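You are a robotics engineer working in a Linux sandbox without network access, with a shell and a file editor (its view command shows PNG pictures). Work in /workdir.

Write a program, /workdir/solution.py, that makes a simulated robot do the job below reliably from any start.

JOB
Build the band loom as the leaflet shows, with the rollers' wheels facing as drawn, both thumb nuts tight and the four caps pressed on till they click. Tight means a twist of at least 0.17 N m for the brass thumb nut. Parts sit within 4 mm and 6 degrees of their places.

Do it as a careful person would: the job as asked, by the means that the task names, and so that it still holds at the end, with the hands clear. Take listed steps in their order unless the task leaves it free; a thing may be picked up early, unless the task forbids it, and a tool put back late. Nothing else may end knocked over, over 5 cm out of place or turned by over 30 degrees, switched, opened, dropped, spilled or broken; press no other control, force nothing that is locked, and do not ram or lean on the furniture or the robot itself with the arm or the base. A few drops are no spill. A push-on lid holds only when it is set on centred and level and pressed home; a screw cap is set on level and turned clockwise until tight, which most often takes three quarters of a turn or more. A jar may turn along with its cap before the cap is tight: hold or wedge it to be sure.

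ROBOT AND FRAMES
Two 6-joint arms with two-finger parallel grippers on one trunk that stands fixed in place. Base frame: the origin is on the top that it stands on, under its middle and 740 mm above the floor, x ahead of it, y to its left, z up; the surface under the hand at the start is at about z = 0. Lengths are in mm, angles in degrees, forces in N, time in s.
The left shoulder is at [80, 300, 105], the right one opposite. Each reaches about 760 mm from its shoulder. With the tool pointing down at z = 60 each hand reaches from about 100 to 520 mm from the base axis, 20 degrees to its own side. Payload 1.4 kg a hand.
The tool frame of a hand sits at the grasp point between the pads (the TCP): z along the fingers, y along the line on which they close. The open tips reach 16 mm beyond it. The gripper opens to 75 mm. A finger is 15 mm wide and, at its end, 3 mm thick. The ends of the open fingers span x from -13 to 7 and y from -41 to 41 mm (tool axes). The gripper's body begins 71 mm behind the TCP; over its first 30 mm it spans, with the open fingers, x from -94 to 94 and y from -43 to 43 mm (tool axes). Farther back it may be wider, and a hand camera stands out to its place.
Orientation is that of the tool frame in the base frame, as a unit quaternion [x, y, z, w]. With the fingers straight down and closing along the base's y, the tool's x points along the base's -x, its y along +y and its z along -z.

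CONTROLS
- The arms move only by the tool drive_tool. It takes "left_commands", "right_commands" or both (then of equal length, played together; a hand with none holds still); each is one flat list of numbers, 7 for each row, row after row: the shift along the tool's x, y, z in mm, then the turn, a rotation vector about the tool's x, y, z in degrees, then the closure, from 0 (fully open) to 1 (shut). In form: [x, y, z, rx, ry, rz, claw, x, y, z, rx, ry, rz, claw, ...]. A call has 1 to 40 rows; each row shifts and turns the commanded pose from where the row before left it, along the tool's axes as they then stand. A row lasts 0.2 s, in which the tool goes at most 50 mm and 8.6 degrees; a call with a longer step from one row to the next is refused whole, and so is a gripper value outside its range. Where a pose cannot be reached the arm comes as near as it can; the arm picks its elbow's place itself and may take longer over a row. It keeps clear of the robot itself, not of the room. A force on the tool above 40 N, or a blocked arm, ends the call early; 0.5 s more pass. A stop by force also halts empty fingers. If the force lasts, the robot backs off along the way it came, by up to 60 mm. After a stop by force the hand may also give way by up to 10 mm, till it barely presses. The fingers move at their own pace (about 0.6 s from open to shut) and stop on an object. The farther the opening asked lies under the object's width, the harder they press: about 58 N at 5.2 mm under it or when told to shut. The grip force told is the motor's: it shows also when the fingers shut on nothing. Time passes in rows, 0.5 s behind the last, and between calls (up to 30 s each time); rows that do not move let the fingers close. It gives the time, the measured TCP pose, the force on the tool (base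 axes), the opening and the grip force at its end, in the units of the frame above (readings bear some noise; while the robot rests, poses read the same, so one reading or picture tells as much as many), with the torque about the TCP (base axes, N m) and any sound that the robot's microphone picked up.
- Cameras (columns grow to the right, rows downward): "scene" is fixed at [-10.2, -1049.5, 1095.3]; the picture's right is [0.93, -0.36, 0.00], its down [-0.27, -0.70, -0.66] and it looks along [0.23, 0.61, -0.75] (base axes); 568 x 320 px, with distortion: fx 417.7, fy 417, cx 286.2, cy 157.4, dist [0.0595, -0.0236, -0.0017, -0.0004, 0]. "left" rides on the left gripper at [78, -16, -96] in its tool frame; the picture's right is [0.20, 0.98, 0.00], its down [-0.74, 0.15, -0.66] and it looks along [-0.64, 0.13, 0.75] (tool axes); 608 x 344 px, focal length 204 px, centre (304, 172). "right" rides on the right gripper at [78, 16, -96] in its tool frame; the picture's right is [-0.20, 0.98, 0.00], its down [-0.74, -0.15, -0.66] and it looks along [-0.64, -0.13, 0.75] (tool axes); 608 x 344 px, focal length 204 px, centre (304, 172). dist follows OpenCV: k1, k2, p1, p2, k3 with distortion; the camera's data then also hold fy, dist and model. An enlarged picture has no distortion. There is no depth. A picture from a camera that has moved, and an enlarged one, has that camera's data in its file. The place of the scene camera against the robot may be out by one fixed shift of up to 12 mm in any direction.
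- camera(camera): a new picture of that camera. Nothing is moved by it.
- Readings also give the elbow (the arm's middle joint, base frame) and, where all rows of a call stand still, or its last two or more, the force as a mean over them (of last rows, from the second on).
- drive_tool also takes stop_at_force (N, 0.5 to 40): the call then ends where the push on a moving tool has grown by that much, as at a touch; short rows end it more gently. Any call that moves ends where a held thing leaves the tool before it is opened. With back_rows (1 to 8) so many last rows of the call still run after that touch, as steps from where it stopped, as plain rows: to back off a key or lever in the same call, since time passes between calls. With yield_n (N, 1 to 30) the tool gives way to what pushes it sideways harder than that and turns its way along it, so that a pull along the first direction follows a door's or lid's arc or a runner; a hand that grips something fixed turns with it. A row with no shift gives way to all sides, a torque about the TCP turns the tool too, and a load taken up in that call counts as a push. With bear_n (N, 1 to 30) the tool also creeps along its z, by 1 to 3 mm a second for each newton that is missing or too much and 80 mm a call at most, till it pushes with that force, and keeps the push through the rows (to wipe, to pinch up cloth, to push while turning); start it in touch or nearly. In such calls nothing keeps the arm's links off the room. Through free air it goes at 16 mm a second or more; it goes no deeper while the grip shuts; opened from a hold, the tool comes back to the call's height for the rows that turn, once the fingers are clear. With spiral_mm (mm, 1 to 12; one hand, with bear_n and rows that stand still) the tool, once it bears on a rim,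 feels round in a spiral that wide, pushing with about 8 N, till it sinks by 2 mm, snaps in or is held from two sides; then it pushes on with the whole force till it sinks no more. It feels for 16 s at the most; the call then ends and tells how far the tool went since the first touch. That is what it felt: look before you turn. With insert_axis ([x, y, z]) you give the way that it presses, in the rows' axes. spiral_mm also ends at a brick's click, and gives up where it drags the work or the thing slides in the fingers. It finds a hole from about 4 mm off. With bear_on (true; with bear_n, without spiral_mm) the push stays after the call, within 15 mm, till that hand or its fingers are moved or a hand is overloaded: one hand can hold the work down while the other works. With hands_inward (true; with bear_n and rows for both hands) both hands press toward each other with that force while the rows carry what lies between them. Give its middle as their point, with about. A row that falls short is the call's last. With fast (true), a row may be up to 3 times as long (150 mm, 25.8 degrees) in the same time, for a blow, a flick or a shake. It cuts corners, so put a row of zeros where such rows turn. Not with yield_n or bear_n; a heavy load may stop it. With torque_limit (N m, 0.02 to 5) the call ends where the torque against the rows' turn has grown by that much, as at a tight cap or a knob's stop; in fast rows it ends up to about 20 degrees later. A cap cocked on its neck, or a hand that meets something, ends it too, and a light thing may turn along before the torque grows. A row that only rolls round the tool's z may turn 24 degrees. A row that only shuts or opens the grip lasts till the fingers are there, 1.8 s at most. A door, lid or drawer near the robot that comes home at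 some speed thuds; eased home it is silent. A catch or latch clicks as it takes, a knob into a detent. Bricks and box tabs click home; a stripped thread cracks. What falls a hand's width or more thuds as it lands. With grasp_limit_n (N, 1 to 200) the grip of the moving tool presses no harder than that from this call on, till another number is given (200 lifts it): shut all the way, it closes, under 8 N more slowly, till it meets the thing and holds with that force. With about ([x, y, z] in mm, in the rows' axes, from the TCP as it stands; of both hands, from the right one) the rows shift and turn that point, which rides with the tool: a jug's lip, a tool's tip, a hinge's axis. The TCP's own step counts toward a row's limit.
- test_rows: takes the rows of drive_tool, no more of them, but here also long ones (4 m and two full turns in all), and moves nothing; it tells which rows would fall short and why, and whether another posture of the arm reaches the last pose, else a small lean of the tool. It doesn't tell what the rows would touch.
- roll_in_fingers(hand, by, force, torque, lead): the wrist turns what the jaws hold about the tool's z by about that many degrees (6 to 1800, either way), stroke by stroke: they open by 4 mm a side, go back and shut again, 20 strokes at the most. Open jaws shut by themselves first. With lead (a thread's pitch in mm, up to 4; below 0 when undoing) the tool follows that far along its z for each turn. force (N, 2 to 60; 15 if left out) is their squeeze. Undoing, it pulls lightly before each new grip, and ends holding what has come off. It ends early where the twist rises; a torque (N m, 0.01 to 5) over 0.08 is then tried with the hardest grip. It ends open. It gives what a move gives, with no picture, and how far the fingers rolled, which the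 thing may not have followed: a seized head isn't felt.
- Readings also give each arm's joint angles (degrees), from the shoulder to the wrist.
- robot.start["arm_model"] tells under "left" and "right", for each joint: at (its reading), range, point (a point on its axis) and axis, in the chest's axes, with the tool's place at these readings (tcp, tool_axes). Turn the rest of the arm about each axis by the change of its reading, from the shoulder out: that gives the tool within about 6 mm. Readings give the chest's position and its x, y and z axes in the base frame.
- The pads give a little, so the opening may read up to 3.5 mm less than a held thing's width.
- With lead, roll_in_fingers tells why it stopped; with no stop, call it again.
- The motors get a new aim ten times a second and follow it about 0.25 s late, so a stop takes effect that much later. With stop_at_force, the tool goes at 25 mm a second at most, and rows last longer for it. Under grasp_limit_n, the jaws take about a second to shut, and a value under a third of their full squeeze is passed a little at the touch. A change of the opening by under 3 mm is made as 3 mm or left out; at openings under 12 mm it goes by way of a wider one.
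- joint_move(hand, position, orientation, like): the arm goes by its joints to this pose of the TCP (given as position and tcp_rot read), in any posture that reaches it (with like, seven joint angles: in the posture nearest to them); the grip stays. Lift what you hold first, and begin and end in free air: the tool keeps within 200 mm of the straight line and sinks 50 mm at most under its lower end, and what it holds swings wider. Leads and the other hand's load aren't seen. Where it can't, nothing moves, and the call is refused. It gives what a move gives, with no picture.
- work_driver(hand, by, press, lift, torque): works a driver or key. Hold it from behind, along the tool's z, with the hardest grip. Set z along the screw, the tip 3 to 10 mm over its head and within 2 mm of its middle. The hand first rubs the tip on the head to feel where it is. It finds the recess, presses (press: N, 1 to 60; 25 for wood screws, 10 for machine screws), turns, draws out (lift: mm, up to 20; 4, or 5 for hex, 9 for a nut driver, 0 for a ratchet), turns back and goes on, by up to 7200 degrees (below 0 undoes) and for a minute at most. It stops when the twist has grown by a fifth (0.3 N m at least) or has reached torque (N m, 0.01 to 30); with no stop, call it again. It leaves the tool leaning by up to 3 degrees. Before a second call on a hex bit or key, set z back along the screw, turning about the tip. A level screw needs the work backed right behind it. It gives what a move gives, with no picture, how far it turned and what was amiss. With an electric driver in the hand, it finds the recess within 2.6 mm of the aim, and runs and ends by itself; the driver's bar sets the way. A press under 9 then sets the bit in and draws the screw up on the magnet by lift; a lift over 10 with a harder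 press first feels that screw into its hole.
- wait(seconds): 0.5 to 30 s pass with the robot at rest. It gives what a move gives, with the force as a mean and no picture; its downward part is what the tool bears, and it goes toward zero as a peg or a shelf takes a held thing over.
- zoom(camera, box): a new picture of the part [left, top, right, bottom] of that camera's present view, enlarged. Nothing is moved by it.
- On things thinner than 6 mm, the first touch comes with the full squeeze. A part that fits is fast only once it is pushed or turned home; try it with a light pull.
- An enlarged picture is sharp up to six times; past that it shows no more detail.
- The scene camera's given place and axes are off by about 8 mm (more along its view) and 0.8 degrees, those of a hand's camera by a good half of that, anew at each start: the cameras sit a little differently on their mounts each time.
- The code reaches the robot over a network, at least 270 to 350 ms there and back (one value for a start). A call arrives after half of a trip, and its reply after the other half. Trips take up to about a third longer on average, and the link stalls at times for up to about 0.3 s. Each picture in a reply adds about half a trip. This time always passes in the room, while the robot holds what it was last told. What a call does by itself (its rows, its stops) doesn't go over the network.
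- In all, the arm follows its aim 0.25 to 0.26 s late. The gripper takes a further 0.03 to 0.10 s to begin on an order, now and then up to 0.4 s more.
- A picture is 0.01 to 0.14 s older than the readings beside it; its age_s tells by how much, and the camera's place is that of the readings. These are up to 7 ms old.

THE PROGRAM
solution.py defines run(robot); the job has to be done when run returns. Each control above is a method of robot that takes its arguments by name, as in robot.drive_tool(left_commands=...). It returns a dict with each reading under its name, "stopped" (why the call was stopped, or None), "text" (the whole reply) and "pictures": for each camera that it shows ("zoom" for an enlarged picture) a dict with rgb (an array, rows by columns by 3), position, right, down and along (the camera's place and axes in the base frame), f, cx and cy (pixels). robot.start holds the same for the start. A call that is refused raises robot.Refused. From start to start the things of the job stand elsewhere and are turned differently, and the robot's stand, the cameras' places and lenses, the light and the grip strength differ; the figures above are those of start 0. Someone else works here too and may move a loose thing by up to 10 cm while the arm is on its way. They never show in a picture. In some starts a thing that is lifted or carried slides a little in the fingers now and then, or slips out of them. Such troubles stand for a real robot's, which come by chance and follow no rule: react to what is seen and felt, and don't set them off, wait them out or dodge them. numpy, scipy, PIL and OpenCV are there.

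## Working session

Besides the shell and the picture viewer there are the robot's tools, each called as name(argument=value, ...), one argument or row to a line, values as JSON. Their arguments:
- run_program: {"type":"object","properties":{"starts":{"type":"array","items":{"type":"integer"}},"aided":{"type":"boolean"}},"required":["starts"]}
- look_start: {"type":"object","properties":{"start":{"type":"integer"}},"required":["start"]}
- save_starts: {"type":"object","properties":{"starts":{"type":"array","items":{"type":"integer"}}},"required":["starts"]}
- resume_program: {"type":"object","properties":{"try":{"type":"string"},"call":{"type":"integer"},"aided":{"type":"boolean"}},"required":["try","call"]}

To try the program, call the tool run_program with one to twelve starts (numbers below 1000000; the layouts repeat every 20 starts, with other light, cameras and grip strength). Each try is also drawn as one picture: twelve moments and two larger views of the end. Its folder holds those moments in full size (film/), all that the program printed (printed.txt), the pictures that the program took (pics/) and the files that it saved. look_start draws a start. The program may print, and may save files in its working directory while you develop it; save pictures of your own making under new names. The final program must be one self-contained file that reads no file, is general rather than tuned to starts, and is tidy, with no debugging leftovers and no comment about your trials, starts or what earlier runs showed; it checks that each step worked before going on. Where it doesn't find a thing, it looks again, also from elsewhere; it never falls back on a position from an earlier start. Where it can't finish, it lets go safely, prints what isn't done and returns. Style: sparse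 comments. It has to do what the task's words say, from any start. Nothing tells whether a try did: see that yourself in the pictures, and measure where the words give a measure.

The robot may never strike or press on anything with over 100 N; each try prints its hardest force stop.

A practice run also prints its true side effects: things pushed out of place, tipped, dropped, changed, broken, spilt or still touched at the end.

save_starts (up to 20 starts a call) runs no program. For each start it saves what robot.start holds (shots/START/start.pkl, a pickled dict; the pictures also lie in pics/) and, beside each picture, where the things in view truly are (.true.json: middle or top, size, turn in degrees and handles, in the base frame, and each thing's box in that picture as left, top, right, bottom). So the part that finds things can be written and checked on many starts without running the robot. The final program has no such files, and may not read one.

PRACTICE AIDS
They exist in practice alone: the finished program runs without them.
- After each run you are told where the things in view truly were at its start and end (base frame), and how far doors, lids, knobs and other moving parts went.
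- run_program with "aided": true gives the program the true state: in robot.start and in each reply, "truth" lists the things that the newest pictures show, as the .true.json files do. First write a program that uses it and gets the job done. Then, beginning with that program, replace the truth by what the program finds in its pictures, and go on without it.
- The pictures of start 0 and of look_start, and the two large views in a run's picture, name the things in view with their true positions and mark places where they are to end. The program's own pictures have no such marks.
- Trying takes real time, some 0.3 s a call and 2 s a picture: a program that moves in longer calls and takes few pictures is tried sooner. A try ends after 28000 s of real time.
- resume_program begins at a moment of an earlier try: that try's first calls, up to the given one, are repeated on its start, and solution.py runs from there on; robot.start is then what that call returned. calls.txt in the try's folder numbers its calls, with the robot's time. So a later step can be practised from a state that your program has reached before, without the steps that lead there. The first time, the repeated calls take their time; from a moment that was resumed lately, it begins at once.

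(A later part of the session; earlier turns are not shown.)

```bash
cd /workdir && ls -la . src dev tools && wc -l src/*.py dev/rt.py && cat dev/rt.py
```

```text
.:
total 48
drwxr-xr-x 10 agent agent 4096 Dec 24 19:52 .
drwxr-xr-x 22 root  root  4096 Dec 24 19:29 ..
drwxr-xr-x  3 agent agent 4096 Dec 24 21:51 dev
drwxr-xr-x  2 agent agent 4096 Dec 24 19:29 pics
drwxr-xr-x 47 agent agent 4096 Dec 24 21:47 runs
drwxr-xr-x 22 agent agent 4096 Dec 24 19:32 shots
-rw-r--r--  1 agent agent  760 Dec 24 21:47 solution.py
drwxr-xr-x  2 agent agent 4096 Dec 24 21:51 src
drwxr-xr-x  3 agent agent 4096 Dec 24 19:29 start0
drwxr-xr-x  2 agent agent 4096 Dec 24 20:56 tools
drwxr-xr-x  2 agent agent 4096 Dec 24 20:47 view

dev:
total 176
drwxr-xr-x  3 agent agent 4096 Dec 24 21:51 .
drwxr-xr-x 10 agent agent 4096 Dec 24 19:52 ..
drwxr-xr-x  2 agent agent 4096 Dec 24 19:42 __pycache__
-rw-r--r--  1 agent agent 3306 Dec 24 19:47 common.py
-rw-r--r--  1 agent agent 1372 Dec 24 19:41 devlog.py
-rw-r--r--  1 agent agent  766 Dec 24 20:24 fload.py
-rw-r--r--  1 agent agent 6977 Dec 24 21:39 h_job_old.txt
-rw-r--r--  1 agent agent 1810 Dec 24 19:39 kin.py
-rw-r--r--  1 agent agent  746 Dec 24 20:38 offl.py
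-rw-r--r--  1 agent agent 1198 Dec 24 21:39 put.py
-rw-r--r--  1 agent agent 1238 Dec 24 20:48 replay.py
-rw-r--r--  1 agent agent 3337 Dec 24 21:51 rt.py
-rw-r--r--  1 agent agent 1852 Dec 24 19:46 t1.py
-rw-r--r--  1 agent agent 4592 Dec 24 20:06 t10.py
-rw-r--r--  1 agent agent 1313 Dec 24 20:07 t11.py
-rw-r--r--  1 agent agent 1133 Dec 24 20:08 t12.py
-rw-r--r--  1 agent agent 3467 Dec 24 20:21 t13.py
-rw-r--r--  1 agent agent  413 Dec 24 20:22 t14.py
-rw-r--r--  1 agent agent  898 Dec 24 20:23 t15.py
-rw-r--r--  1 agent agent 1145 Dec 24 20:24 t16.py
-rw-r--r--  1 agent agent 1606 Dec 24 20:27 t17.py
-rw-r--r--  1 agent agent  510 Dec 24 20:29 t18.py
-rw-r--r--  1 agent agent 1042 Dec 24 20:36 t19.py
-rw-r--r--  1 agent agent  759 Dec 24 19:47 t2.py
-rw-r--r--  1 agent agent  722 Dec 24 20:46 t20.py
-rw-r--r--  1 agent agent 1161 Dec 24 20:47 t21.py
-rw-r--r--  1 agent agent  422 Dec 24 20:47 t22.py
-rw-r--r--  1 agent agent  654 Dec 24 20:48 t23.py
-rw-r--r--  1 agent agent  267 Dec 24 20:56 t24.py
-rw-r--r--  1 agent agent  877 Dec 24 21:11 t25.py
-rw-r--r--  1 agent agent 1008 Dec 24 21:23 t26.py
-rw-r--r--  1 agent agent  845 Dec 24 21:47 t27.py
-rw-r--r--  1 agent agent 2388 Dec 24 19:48 t3.py
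-rw-r--r--  1 agent agent 1509 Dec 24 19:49 t4.py
-rw-r--r--  1 agent agent 2558 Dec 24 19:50 t5.py
-rw-r--r--  1 agent agent 4496 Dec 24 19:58 t6.py
-rw-r--r--  1 agent agent 5496 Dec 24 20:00 t6b.py
-rw-r--r--  1 agent agent  580 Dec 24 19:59 t7.py
-rw-r--r--  1 agent agent 1322 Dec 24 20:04 t8.py
-rw-r--r--  1 agent agent 1536 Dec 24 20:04 t9.py

src:
total 112
drwxr-xr-x  2 agent agent  4096 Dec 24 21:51 .
drwxr-xr-x 10 agent agent  4096 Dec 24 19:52 ..
-rw-r--r--  1 agent agent  7991 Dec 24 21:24 a_geom.py
-rw-r--r--  1 agent agent 15320 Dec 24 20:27 b_vision.py
-rw-r--r--  1 agent agent  4919 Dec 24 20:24 c_parts.py
-rw-r--r--  1 agent agent 13513 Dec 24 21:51 d_arm.py
-rw-r--r--  1 agent agent  7471 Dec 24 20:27 e_find.py
-rw-r--r--  1 agent agent 14850 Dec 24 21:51 f_shop.py
-rw-r--r--  1 agent agent  7745 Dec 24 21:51 g_plan.py
-rw-r--r--  1 agent agent  8949 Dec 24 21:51 h_hand.py
-rw-r--r--  1 agent agent  8396 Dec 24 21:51 i_job.py

tools:
total 20
drwxr-xr-x  2 agent agent 4096 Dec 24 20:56 .
drwxr-xr-x 10 agent agent 4096 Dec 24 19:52 ..
-rw-r--r--  1 agent agent  377 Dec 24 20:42 fits.py
-rw-r--r--  1 agent agent  934 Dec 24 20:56 plot.py
-rw-r--r--  1 agent agent  829 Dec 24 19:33 sheet.py
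  216 src/a_geom.py
  299 src/b_vision.py
  121 src/c_parts.py
  272 src/d_arm.py
  121 src/e_find.py
  268 src/f_shop.py
  141 src/g_plan.py
  183 src/h_hand.py
  179 src/i_job.py
   58 dev/rt.py
 1858 total
# runtime helpers for dev solutions
import sys,os,glob,pickle,time,types,copyreg; sys.path.insert(0,'/workdir/dev')
import devlog, numpy as np, cv2
np.set_printoptions(precision=2,suppress=True,linewidth=170)
def source(names=None):
    return '\n\n'.join(open(f).read() for f in sorted(glob.glob('/workdir/src/*.py')) if names is None or os.path.basename(f)[0] in names)
_log=[None,0,None]
def log(*a,show=None):
    if _log[0] is None: _log[0]=open('log.txt','w')
    n=_log[2].n if _log[2] else 0
    if a[0]=='checkpoint' and len(a)>2: return checkpoint(a[1],'c%d'%n,steps=a[2])
    if a[0]=='TROUBLE': print(n,a[1])
    print(n,*[round(float(v),2) if isinstance(v,(float,np.floating)) else v for v in a],file=_log[0],flush=True)
    if show:
        view,fit=show; os.makedirs('fits',exist_ok=True); name='fits/%04d.jpg'%n
        if _log[1] is None or _log[1]==0 or _log[1][0] is not view: _log[1]=(view,[np.ascontiguousarray(p.rgb[:,:,::-1]).astype('u1') for p in view.pictures],0)
        for p,im in zip(view.pictures,_log[1][1]):
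            e=fit.shape.seen_from(inv(fit.pose)[:3,3]); P=apply(fit.pose,e[:,0]); ok=P[:,2]>10
            if fit.hidden and len(P): ok&=~fit.hidden(P)
            for u,v in p.project(P[ok]):
                if abs(u)<1e4 and abs(v)<1e4: cv2.circle(im,(int(round(u*16)),int(round(v*16))),13,(255,0,0) if len(fit.shape.edges)>=len(BASE.edges) else (0,0,255),-1,cv2.LINE_AA,4)
        cv2.imwrite(name,np.hstack([cv2.resize(i,(608,344)) for i in _log[1][1]]),[1,92])
built=types.ModuleType('built'); sys.modules['built']=built; built.log=log
exec(compile(source(),'built','exec'),built.__dict__)
globals().update({k:v for k,v in built.__dict__.items() if not k.startswith('__')})
def _kind(name): return {k.name:k for k in STOCK}[name]
_kind.__module__='built'; _kind.__qualname__='_kind'; built._kind=_kind
copyreg.pickle(Kind,lambda k:(_kind,(k.name,)))
def wrap_robot(robot,first=0):
    _log[2]=devlog.Logged(robot,first); return _log[2]
def checkpoint(job,name,**extra):
    r=job.left.robot; views=job.views; job.views=[]
    for h in job.hands: h.robot=None
    pickle.dump((r.n,job,extra),open(name+'.pkl','wb'))
    for h in job.hands: h.robot=r
    job.views=views
def restore(robot,path):
    n,job,extra=pickle.load(open('/workdir/runs/'+path+'.pkl','rb')); r=wrap_robot(robot,n)
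    for h in job.hands: h.robot=r
    return r,job,extra
def off(hand,T): return untwist(inv(T@hand.in_tool)@hand.tool@hand.in_tool)
def spiral(hand,n=15,mm=3):
    try: hand.send([hand.cmd]*3,bear_n=n,spiral_mm=mm,insert_axis=(hand.tool[:3,:3].T@-Z).round(4).tolist())
    except Stopped as e: log('stopped',e)
    log('  text',[l for l in hand.text.split('\n') if not l.startswith(('left','right_','right j','chest'))])
    hand.synced=False
def wiggle(hand,T,depth,radius,rows=16,per=8,yaw=0):
    cmds=[hand.arm.angles(shifted(T,np.r_[radius*min(1,(k+1)/4,(rows-1-k)/4)*circle(1,per)[k%per],-depth])@pose(R=rot(T[2,:3],yaw*np.sin(k*1.3)*(k<rows-2)))) for k in range(rows)]
    hand.send(hand.rows([hand.cmd,cmds[0]],12)+cmds[1:])

def go(robot): built.run(wrap_robot(robot))
def go_on(robot,path,trouble=False):
    robot,w,e=restore(robot,path)
    try:
        if trouble: w.recover(Trouble(''))
        w.build(e['steps'])
    except Trouble as t: print('Stopped',t)
    for h in w.hands: w.park(h)
```

```bash
cd /workdir && cat src/a_geom.py src/b_vision.py
```

```text
"""Builds the band loom with two arms, steering by the hand cameras. Units: mm, degrees, N."""
import functools
import itertools

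import cv2
import numpy as np
from scipy.ndimage import gaussian_filter1d
from scipy.optimize import least_squares
from scipy.spatial import ConvexHull
from scipy.spatial.transform import Rotation

X, Y, Z = np.eye(3)
DOWN = np.diag([-1.0, 1.0, -1.0])


def rot(axis, degrees):
    return cv2.Rodrigues(np.asarray(axis, float) * np.radians(degrees))[0]


def rotvec(R):
    return Rotation.from_matrix(R[:3, :3]).as_rotvec(degrees=True)


def pose(p=(0, 0, 0), R=np.eye(3)):
    T = np.eye(4)
    T[:3, :3], T[:3, 3] = R, p
    return T


def flat(x, y, z, yaw):
    return pose((x, y, z), rot(Z, yaw))


def twist(v):
    return pose(v[:3], rot(v[3:6], 1))


def untwist(T):
    return np.r_[T[:3, 3], rotvec(T)]


def adjoint(T):
    """Carries a twist from the frame T into its parent."""
    A = np.kron(np.eye(2), T[:3, :3])
    A[:3, 3:] = np.radians(np.cross(T[:3, 3], T[:3, :3].T).T)
    return A


def inv(T):
    return pose(-T[:3, :3].T @ T[:3, 3], T[:3, :3].T)


def apply(T, points):
    return np.asarray(points, float) @ T[:3, :3].T + T[:3, 3]


def shifted(T, d):
    return pose(T[:3, 3] + d, T[:3, :3])


def norm(v):
    return np.linalg.norm(v, axis=-1)


def wrap(a, period=360):
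    return (a + period / 2) % period - period / 2


def yaw_of(T):
    return np.degrees(np.arctan2(T[1, 0], T[0, 0]))


def tilt_of(T):
    return np.degrees(np.arccos(np.clip(T[2, 2], -1, 1)))


def gap(A, B):
    return norm(A[:3, 3] - B[:3, 3]), norm(rotvec(A[:3, :3].T @ B[:3, :3]))


def blend(A, B, t):
    R = A[:3, :3] @ rot(rotvec(A[:3, :3].T @ B[:3, :3]), t)
    return pose(A[:3, 3] + t * (B[:3, 3] - A[:3, 3]), R)


class Chain:
    """Kinematics of one arm, with the link sizes taken from robot.start["arm_model"]."""

    def __init__(self, model, chest):
        T, points, axes = np.eye(4), [], []
        for i, zero in ((0, 0), (1, 0), (3, 90), (4, 90), (5, 90), (6, 0)):
            axis, point = T[:3, :3] @ model["axis"][i], apply(T, model["point"][i])
            points.append(point + chest)
            axes.append(axis)
            R = rot(axis, zero - model["at"][i])
            T = pose(point - R @ point, R) @ T
        self.sign = np.sign(axes[0][2])
        self.foot = points[0] * (1, 1, 0)
        wrist = np.array([points[5][0], points[0][1], points[4][2]])
        joints = [self.foot, points[1], points[2], points[3], wrist, apply(T, model["tcp"]) + chest]
        self.links = np.diff(joints, axis=0) * (1, 0, 1)
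        self.range = np.delete(np.array(model["range"], float), 2, axis=0)

    def frames(self, q):
        s = self.sign
        turns = [rot(Z, s * q[0]), rot(Y, q[1]), rot(Y, q[2] - 90), rot(Y, q[3] - 90),
                 rot(X, s * (90 - q[4])) @ rot(Z, -s * q[5])]
        R, points = np.eye(3), [self.foot]
        for turn, link in zip(turns, self.links):
            R = R @ turn
            points.append(points[-1] + R @ link)
        return np.array(points), pose(points[-1], R @ DOWN)

    def fk(self, q):
        return self.frames(q)[1]

    def jacobian(self, q):
        """Twist of the tool, in its own frame, for one degree of each joint."""
        back = inv(self.fk(q))
        return np.array([untwist(back @ self.fk(q + 0.01 * e)) for e in np.eye(6)]).T / 0.01

    def ik(self, T):
        s, (shoulder, upper, fore, drop, tool) = self.sign, self.links
        R = T[:3, :3] @ DOWN
        wrist = T[:3, 3] - R @ tool - self.foot
        yaw = np.degrees(np.arctan2(wrist[1], wrist[0]))
        R = rot(Z, -yaw) @ R
        pitch = np.degrees(np.arctan2(R[0, 2], R[2, 2]))
        side = np.degrees(np.arcsin(np.clip(-R[1, 2], -1, 1)))
        roll = np.degrees(np.arctan2(R[1, 0], R[1, 1]))
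        r, _, h = rot(Z, -yaw) @ wrist - rot(Y, pitch) @ drop - shoulder
        a, b, c = norm(upper), norm(fore), np.hypot(r, h)
        if not abs(a - b) + 1 < c < a + b - 0.01:
            return None
        lean = np.degrees(np.arctan2(r, h) - np.arccos((a * a + c * c - b * b) / (2 * a * c)))
        bend = np.degrees(np.arccos((c * c - a * a - b * b) / (2 * a * b)) + np.arctan2(fore[2], fore[0]))
        return np.array([s * yaw, lean, bend, pitch + 180 - lean - bend, 90 - s * side, -s * roll])

    def margin(self, q):
        """Degrees left to the nearest joint stop; the stretched elbow counts as one."""
        if q is None:
            return -90.0
        return min((q - self.range[:, 0]).min(), (self.range[:, 1] - q).min(), (q[2] - 25) / 2)


class Kinematics:
    """Where a tool truly is at given joint readings: the chain, corrected by fitted errors.

    The errors are the foot's place, the joints' zeros, their play, their sag and the tool's seat."""
    USUAL = np.array([(0, 0, -8, 0, 0, 0), (0, -0.6, -0.3, 0, 0, 0), (-0.15, 0, -0.015, -0.01, -0.045, -0.035),
                      (0, 0.3, 0.4, 0.15, 0, 0), (0, 0, -2.5, 0, 0, 0)]).ravel()
    SPREAD = np.array([(15, 12, 6, 0.8, 0.8, 1), (2, 1, 1, 4, 3.5, 2), (0.03, 0.02, 0.02, 0.02, 0.03, 0.03),
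                       (0.01, 0.4, 0.4, 0.3, 0.01, 0.01), (0.7, 0.7, 1.5, 0.2, 0.2, 0.2)]).ravel()

    def __init__(self, chain):
        self.chain = chain
        self.set(np.zeros(30))

    def set(self, x):
        self.x = x
        foot, self.zero, self.play, self.sag, seat = (self.USUAL + x * self.SPREAD).reshape(5, 6)
        self.foot, self.seat = pose(self.chain.foot) @ twist(foot) @ pose(-self.chain.foot), twist(seat)

    def levers(self, q):
        r = norm((self.chain.frames(q)[0] - self.chain.foot)[:, :2])
        return np.array([0, r[4] - r[1], r[4] - r[2], (r[4] + r[5]) / 2 - r[3], 0, 0]) / 300

    def true_angles(self, q, way):
        return q + self.zero + self.play * way + self.sag * self.levers(q)

    def tool(self, q, way=0):
        return self.foot @ self.chain.fk(self.true_angles(q, way)) @ self.seat

    def angles(self, T, way=0):
        q = self.chain.ik(inv(self.foot) @ T @ inv(self.seat))
        return None if q is None else 2 * (q - self.zero) - self.true_angles(q - self.zero, way) + self.zero

    def slopes(self, q, way):
        """Twist of the tool, in its own frame, for one unit of each error."""
        J = self.chain.jacobian(self.true_angles(q, way))
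        foot = adjoint(inv(self.tool(q, way)) @ pose(self.chain.foot))
        return np.c_[foot, J, J * way, J * self.levers(q), np.eye(6)] * self.SPREAD


class Calibration:
    """Fits both arms' errors and the place of the loom's base to all views of that base."""
    FLOOR = np.diag([0.3, 0.3, 0.3, 0.08, 0.08, 0.08]) ** 2

    def __init__(self, arms, base):
        self.arms, self.base, self.views, self.cov = arms, base, [], np.eye(63)

    def slopes(self, arm, q, way, in_tool):
        J = np.zeros((6, 63))
        k = 30 * self.arms.index(arm)
        J[:, k:k + 30] = adjoint(inv(in_tool)) @ arm.slopes(q, way)
        J[(0, 1, 5), (60, 61, 62)] = (-30, -30, -5)
        return J

    def doubt(self, arm, q, way):
        """Covariance of the base's place as the tool would see it now."""
        J = self.slopes(arm, q, way, inv(arm.tool(q, way)) @ self.base)
        return J @ self.cov @ J.T + self.FLOOR

    def add(self, arm, q, way, in_tool, cov):
        self.views.append((arm, q, way, in_tool, np.linalg.inv(np.linalg.cholesky(0.5 * cov + self.FLOOR))))
        for _ in range(3):
            H, g = np.eye(63), np.r_[self.arms[0].x, self.arms[1].x, 0, 0, 0]
            for arm, q, way, in_tool, W in self.views:
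                J = W @ self.slopes(arm, q, way, in_tool)
                r = W @ untwist(inv(self.base) @ arm.tool(q, way) @ in_tool)
                H, g = H + J.T @ J, g + J.T @ r
            self.cov = np.linalg.inv(H)
            step = -self.cov @ g
            for k, arm in enumerate(self.arms):
                arm.set(arm.x + step[30 * k:30 * k + 30])
            self.base = self.base @ flat(30 * step[60], 30 * step[61], 0, 5 * step[62])
class Shape:
    """Edges to look for in pictures, and convex solids that hide things or must be avoided."""

    def __init__(self, step=3.0, rounding=0.0):
        self.step, self.rounding, self.edges, self.rods, self.solids = step, rounding, np.zeros((0, 5, 3)), [], []

    def line(self, a, b, face1, face2, bright=(0, 0, 0), trim=1.0):
        a, b = np.asarray(a, float), np.asarray(b, float)
        length, inward = norm(b - a), np.add(face1, face2) * self.rounding * (1 - max(np.dot(face1, face2), 0))
        count = max(1, round((length - 2 * trim) / self.step))
        for t in trim + (np.arange(count) + 0.5) / count * (length - 2 * trim):
            row = [a + (b - a) * t / length - inward, (b - a) / length, face1, face2, bright]
            self.edges = np.concatenate([self.edges, [row]])
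        return self

    def solid(self, points):
        hull = ConvexHull(points)
        self.solids.append((np.unique(hull.equations.round(5), axis=0), hull.points[hull.vertices]))
        return self

    def prism(self, outline, low, high, frame=np.eye(3), convex=True):
        """An anticlockwise outline in the frame's xy plane, drawn out along its z."""
        ends = [np.c_[outline, np.full(len(outline), h)] @ frame.T for h in (low, high)]
        axis = frame[:, 2]
        sides = np.cross(np.roll(ends[0], -1, axis=0) - ends[0], axis)
        sides /= norm(sides)[:, None]
        for i, side in enumerate(sides):
            for ring, face in zip(ends, (-axis, axis)):
                self.line(ring[i], ring[(i + 1) % len(ring)], side, face)
            if side @ sides[i - 1] < 0.8:
                self.line(ends[0][i], ends[1][i], side, sides[i - 1])
        return self.solid(np.concatenate(ends)) if convex else self

    def box(self, x, y, low, high, at=(0, 0)):
        return self.prism(rectangle(x, y) + at, low, high)

    def opening(self, outline, height, frame=np.eye(3)):
        """The rim of a hole in the face at this height; the face is brighter than the hole."""
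        ring, up = np.c_[outline, np.full(len(outline), height)] @ frame.T, frame[:, 2]
        for a, b in zip(ring, np.roll(ring, -1, axis=0)):
            self.line(a, b, up, up, np.cross(b - a, up), trim=min(1.0, norm(b - a) / 4))
        return self

    def rod(self, radius, low, high, frame=np.eye(3), at=(0, 0), rims=(True, True), bevel=0.0):
        count = int(np.clip(2 * np.pi * radius / self.step, 12, 40))
        axis, centre = frame[:, 2], frame @ (*at, 0)
        out = np.c_[circle(1, count), np.zeros(count)] @ frame.T
        for h, sign, rim in zip((low, high), (-1, 1), rims):
            for r in out if rim else ():
                point = centre + r * (radius - bevel) + axis * (h - sign * bevel)
                self.edges = np.concatenate([self.edges, [[point, np.cross(axis, r), r, sign * axis, 0 * r]]])
        self.rods.append((centre + axis * (low + 1.5), centre + axis * (high - 1.5), radius))
        ring = np.c_[circle(radius - bevel, 12), np.zeros(12)] @ frame.T + centre
        return self.solid(np.concatenate([ring + axis * (low + bevel), ring + axis * (high - bevel)]))

    def add(self, shape, T):
        edges = shape.edges @ T[:3, :3].T
        edges[:, 0] += T[:3, 3]
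        self.edges = np.concatenate([self.edges, edges])
        self.rods += [(apply(T, a), apply(T, b), radius) for a, b, radius in shape.rods]
        for _, corners in shape.solids:
            self.solid(apply(T, corners))
        return self

    def seen_from(self, eye):
        """Points, directions and bright sides of the edges that face the eye."""
        point, along, face1, face2, bright = self.edges.transpose(1, 0, 2)
        ray = (eye - point) / norm(eye - point)[:, None]
        c1, c2 = (ray * face1).sum(1), (ray * face2).sum(1)
        keep = (np.maximum(c1, c2) > 0.05) & ((np.minimum(c1, c2) < 0.02) | (np.minimum(c1, c2) > 0.15))
        found = [np.stack([point, along, bright], 1)[keep]]
        for a, b, radius in self.rods:
            axis = (b - a) / norm(b - a)
            out = eye - a - axis * (axis @ (eye - a))
            c = radius / max(norm(out), radius)
            for sign in (-1, 1):
                r = (c * out + sign * np.sqrt(1 - c * c) * np.cross(axis, out)) / norm(out) * radius
                found.append([[p + r, axis, 0 * r] for p in np.linspace(a, b, 1 + int(norm(b - a) / self.step))])
        found = np.concatenate(found)
        return found[~self.hides(eye, found[:, 0], -0.15 - self.rounding)]

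    def hides(self, eye, points, grow=0.0):
        hidden = np.zeros(len(points), bool)
        for planes, _ in self.solids:
            start = points @ planes[:, :3].T + planes[:, 3] - grow
            rate = (eye - points) @ planes[:, :3].T
            t = -start / np.where(abs(rate) < 1e-9, 1e-9, rate)
            enter, leave = np.where(rate < 0, t, 0).max(1), np.where(rate >= 0, t, 1).min(1)
            hidden |= np.maximum(enter, 0) < np.minimum(leave, 1)
        return hidden

    def distance(self, points):
        return np.min([(points @ p[:, :3].T + p[:, 3]).max(1) for p, _ in self.solids], axis=0)

    def corners(self):
        return np.concatenate([corners for _, corners in self.solids])


def rectangle(x, y):
    return np.array([(-x, -y), (x, -y), (x, y), (-x, y)]) / 2


def circle(radius, count):
    a = np.arange(count) * 2 * np.pi / count
    return radius * np.c_[np.cos(a), np.sin(a)]


PICTURE, FOCAL = np.array([608, 344]), 204.0


def camera_pose(data):
    axes = np.array([data["right"], data["down"], data["along"]], float).T
    return pose(data["position"], Rotation.from_matrix(axes).as_matrix())


class Picture:
    def __init__(self, data):
        self.rgb = np.asarray(data["rgb"], np.float32)
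        self.f, self.centre = data["f"], np.array([data["cx"], data["cy"]]) - 0.5
        self.size = np.array(self.rgb.shape[1::-1])

    def project(self, points):
        return points[..., :2] / np.maximum(points[..., 2:], 1) * self.f + self.centre

    def rays(self, pixels):
        return np.c_[(np.atleast_2d(pixels) - self.centre) / self.f, np.ones(len(np.atleast_2d(pixels)))]

    def inside(self, pixels, border=3):
        return ((pixels > border) & (pixels < self.size - 1 - border)).all(-1)

    def sample(self, pixels, image=None):
        p = pixels.astype(np.float32)
        return cv2.remap(self.rgb if image is None else image, p[..., 0], p[..., 1], cv2.INTER_LINEAR,
                         borderMode=cv2.BORDER_REPLICATE)

    def edge_peaks(self, pixels, normal, polarity, reach):
        """Strength and sub-pixel place of the colour steps along each normal."""
        s = np.arange(-reach - 4, reach + 5)
        line = pixels[:, None] + s[None, :, None] * normal[:, None]
        along = normal[:, None, ::-1] * (1, -1)
        profile = sum(self.sample(line + k * along) for k in (-2, -1, 0, 1, 2)) / 5
        slope = gaussian_filter1d(profile, 0.9, axis=1, order=1)
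        light = slope.mean(2)
        size = np.sqrt(light ** 2 + 2 * ((slope - light[..., None]) ** 2).sum(2))
        level = gaussian_filter1d(profile.mean(2), 2.5, axis=1) + 40
        before, here, after = size[:, 3:-5], size[:, 4:-4], size[:, 5:-3]
        peak = (here > before) & (here >= after) & (light[:, 4:-4] * polarity[:, None] >= 0)
        contrast = here / level[:, 4:-4]
        strength = peak * np.clip((contrast - 0.008) / (contrast + 0.02), 0, 1)
        return strength, s[4:-4] + peak * (after - before) / (2 * np.maximum(2 * here - before - after, 1e-6))

    @functools.lru_cache(4)
    def edge_maps(self, slack):
        """For eight directions, how near each pixel lies to an edge across that direction."""
        image = cv2.GaussianBlur(self.rgb, (0, 0), 0.8)
        level = cv2.GaussianBlur(image.mean(2), (0, 0), 2.5) + 40
        gx, gy = (cv2.Sobel(image, cv2.CV_32F, *d, scale=1 / 8) for d in ((1, 0), (0, 1)))
        sizes, maps = [], []
        directions = circle(1, 16)[:8].astype("f")
        for c, s in directions:
            slope = c * gx + s * gy
            light = slope.mean(2, keepdims=True)
            sizes.append(np.sqrt(light[..., 0] ** 2 + 2 * ((slope - light) ** 2).sum(2)) / level)
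        for k, (c, s) in enumerate(directions):
            beside = [cv2.warpAffine(sizes[k], np.array([[1, 0, d * c], [0, 1, d * s]]), self.size) for d in (1, -1)]
            ridge = (sizes[k] >= np.maximum(*beside)) & (sizes[k] > 2.2 * sizes[k - 4])
            strength = (ridge * np.clip((sizes[k] - 0.01) / (sizes[k] + 0.015), 0, 1)).astype("f")
            near = cv2.dilate(strength, cv2.getStructuringElement(cv2.MORPH_ELLIPSE, (2 * slack + 1,) * 2))
            near = cv2.GaussianBlur(near, (0, 0), 0.6 * slack)
            maps.append(near - 0.6 * cv2.blur(near, (12 * slack + 1,) * 2))
        return np.array(maps)

    def sweep(self, camera, shape, rest, places, yaws, slack, hidden):
        """Scores a shape that rests so, at these places and turns; gives (score, place, yaw)."""
        maps, back, found = self.edge_maps(slack), inv(camera), []
        tiles = np.unique(places[:, :2] // 90, axis=0, return_inverse=True)[1].ravel()
        for tile in range(tiles.max() + 1):
            here = places[tiles == tile]
            middle, scores = here.mean(0), []
            for yaw in yaws:
                T = back @ flat(*middle, yaw) @ rest
                edges = shape.seen_from(inv(T)[:3, 3])
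                edges = edges[::1 + len(edges) // 110]
                P = apply(T, edges[:, 0])
                tangent = self.project(P + 0.1 * edges[:, 1] @ T[:3, :3].T) - self.project(P)
                turn = np.rint(np.arctan2(tangent[:, 1], tangent[:, 0]) * 8 / np.pi + 4).astype(int) % 8
                weight = norm(tangent) / norm(tangent).sum()
                u, v = np.rint(self.project(P + ((here - middle) @ camera[:3, :3])[:, None])).astype(int).T
                u, v = np.clip(u, 0, self.size[0] - 1), np.clip(v, 0, self.size[1] - 1)
                scores.append(weight @ np.where(hidden[v, u], 0.08, maps[turn[:, None], v, u]))
            found += zip(np.max(scores, 0), here, np.asarray(yaws)[np.argmax(scores, 0)])
        return found


def peaks(found, apart, count):
    """The best of (score, place, ...) that lie apart from each other."""
    best = []
    for item in sorted(found, key=lambda item: -item[0]):
        if all(norm(item[1] - other[1]) > apart for other in best):
            best.append(item)
            if len(best) == count:
                break
    return best


def grid(x, y, step, z=0.0):
    return block(np.arange(x[0], x[1] + 0.1, step), np.arange(y[0], y[1] + 0.1, step), (z,))


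class Fit:
    """Pose of a shape in the camera's frame, fitted to the edges in pictures from one place.

    spread maps unit noise to twists in the shape's frame and says how far off the guess may be.
    hidden tells which points in the camera's frame other things cover."""

    def __init__(self, pictures, shape, guess, spread, hidden=None, keep=None):
        self.pictures, self.shape, self.hidden, self.keep = pictures, shape, hidden, keep
        self.guess, self.spread, self.pose = guess, spread, guess
        self.x, self.score, self.count = np.zeros(spread.shape[1]), 0.0, 0
        self.cov = spread @ spread.T
        random = np.random.default_rng(0)
        for width in (1.0, 0.25):
            if not self.search(width, random):
                return
        for sigma in (1.5, 1.0, 0.7):
            if not self.polish(sigma):
                return

    def move(self, x):
        self.x, self.pose = x, self.guess @ twist(self.spread @ x)

    def samples(self, pictures):
        point, along, bright = self.shape.seen_from(inv(self.pose)[:3, 3]).transpose(1, 0, 2)
        P, R = apply(self.pose, point), self.pose[:3, :3]
        free = P[:, 2] > 20
        if self.hidden:
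            free &= ~self.hidden(P)
        if self.keep:
            free &= self.keep(point)
        for picture in pictures:
            pixels = picture.project(P)
            tangent = picture.project(P + 0.1 * along @ R.T) - pixels
            use = free & picture.inside(pixels) & (norm(tangent) > 0.02 * picture.f / np.maximum(P[:, 2], 1))
            if use.sum() < 2:
                continue
            free = free & ~use
            p, pixels = P[use], pixels[use]
            normal = tangent[use, ::-1] * (-1, 1) / norm(tangent[use])[:, None]
            push = np.c_[normal, -(normal * p[:, :2]).sum(1) / p[:, 2]] * (picture.f / p[:, 2:]) @ R
            J = np.c_[push, np.radians(np.cross(point[use], push))]
            yield picture, pixels, normal, np.sign((push * bright[use]).sum(1)), J

    def search(self, width, random):
        """Annealed particle search over the edge responses, widest picture first."""
        found = list(self.samples(self.pictures[::-1] if width == 1 else self.pictures))
        if sum(len(f[1]) for f in found) < 8:
            return False
        J = np.concatenate([f[4] for f in found]) @ self.spread
        reach = int(np.clip(3 * width * np.percentile(norm(J), 80), 5, 70))
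        strength = np.concatenate([f[0].edge_peaks(*f[1:4], reach)[0] for f in found])
        some = random.permutation(len(J))[:220]
        J, strength = J[some], strength[some]
        s = np.arange(2 * reach + 1)
        cloud = random.normal(size=(2500, len(self.x))) * width
        cloud[0] = 0
        shape = np.linalg.cholesky(np.linalg.inv(J.T @ J / len(J) + np.eye(len(self.x)) * (reach / width / 8) ** 2))
        for sigma in np.geomspace(max(reach / 8, 1.3), 1.2, 5):
            field = (strength[:, None, :] * np.exp(-0.5 * ((s[:, None] - s) / sigma) ** 2).astype("f")).max(2)
            field = np.pad(field, ((0, 0), (1, 1)))
            place = np.clip(np.rint(cloud @ J.T).astype(int) + reach + 1, 0, 2 * reach + 2)
            score = field[np.arange(len(J)), place].mean(1) - 0.004 * ((cloud + self.x) ** 2).sum(1)
            best = cloud[np.argsort(-score)[:40]]
            noise = random.normal(size=(1200, len(self.x))) @ shape.T * sigma * 0.6
            cloud = np.concatenate([best, np.repeat(best, 30, axis=0) + noise])
        self.move(self.x + best[0])
        return True

    def polish(self, sigma):
        found = list(self.samples(self.pictures))
        if sum(len(f[1]) for f in found) < 8:
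            self.score = 0.0
            return False
        peaks = [f[0].edge_peaks(*f[1:4], 5) for f in found]
        strength, place = (np.concatenate(v) for v in zip(*peaks))
        J = np.concatenate([f[4] for f in found]) @ self.spread
        noise = np.concatenate([np.hypot(1.2, 0.5 * norm(f[4][:, :3])) for f in found])
        rows, step = np.arange(len(J)), np.zeros(len(self.x))
        for _ in range(5):
            off = place - (J @ step)[:, None]
            weight = strength * np.exp(-0.5 * (off / (sigma * noise[:, None] / 1.2)) ** 2)
            k = weight.argmax(1)
            w = weight[rows, k] / noise ** 2
            H = (J.T * w) @ J + np.eye(len(step))
            step = np.linalg.solve(H, (J.T * w) @ place[rows, k] - self.x)
        self.move(self.x + step)
        self.cov = self.spread @ np.linalg.inv(H) @ self.spread.T
        self.count = len(J)
        self.score = float(((strength > 0.15) & (abs(off) < 0.9 * noise[:, None])).any(1).mean())
        return True
```

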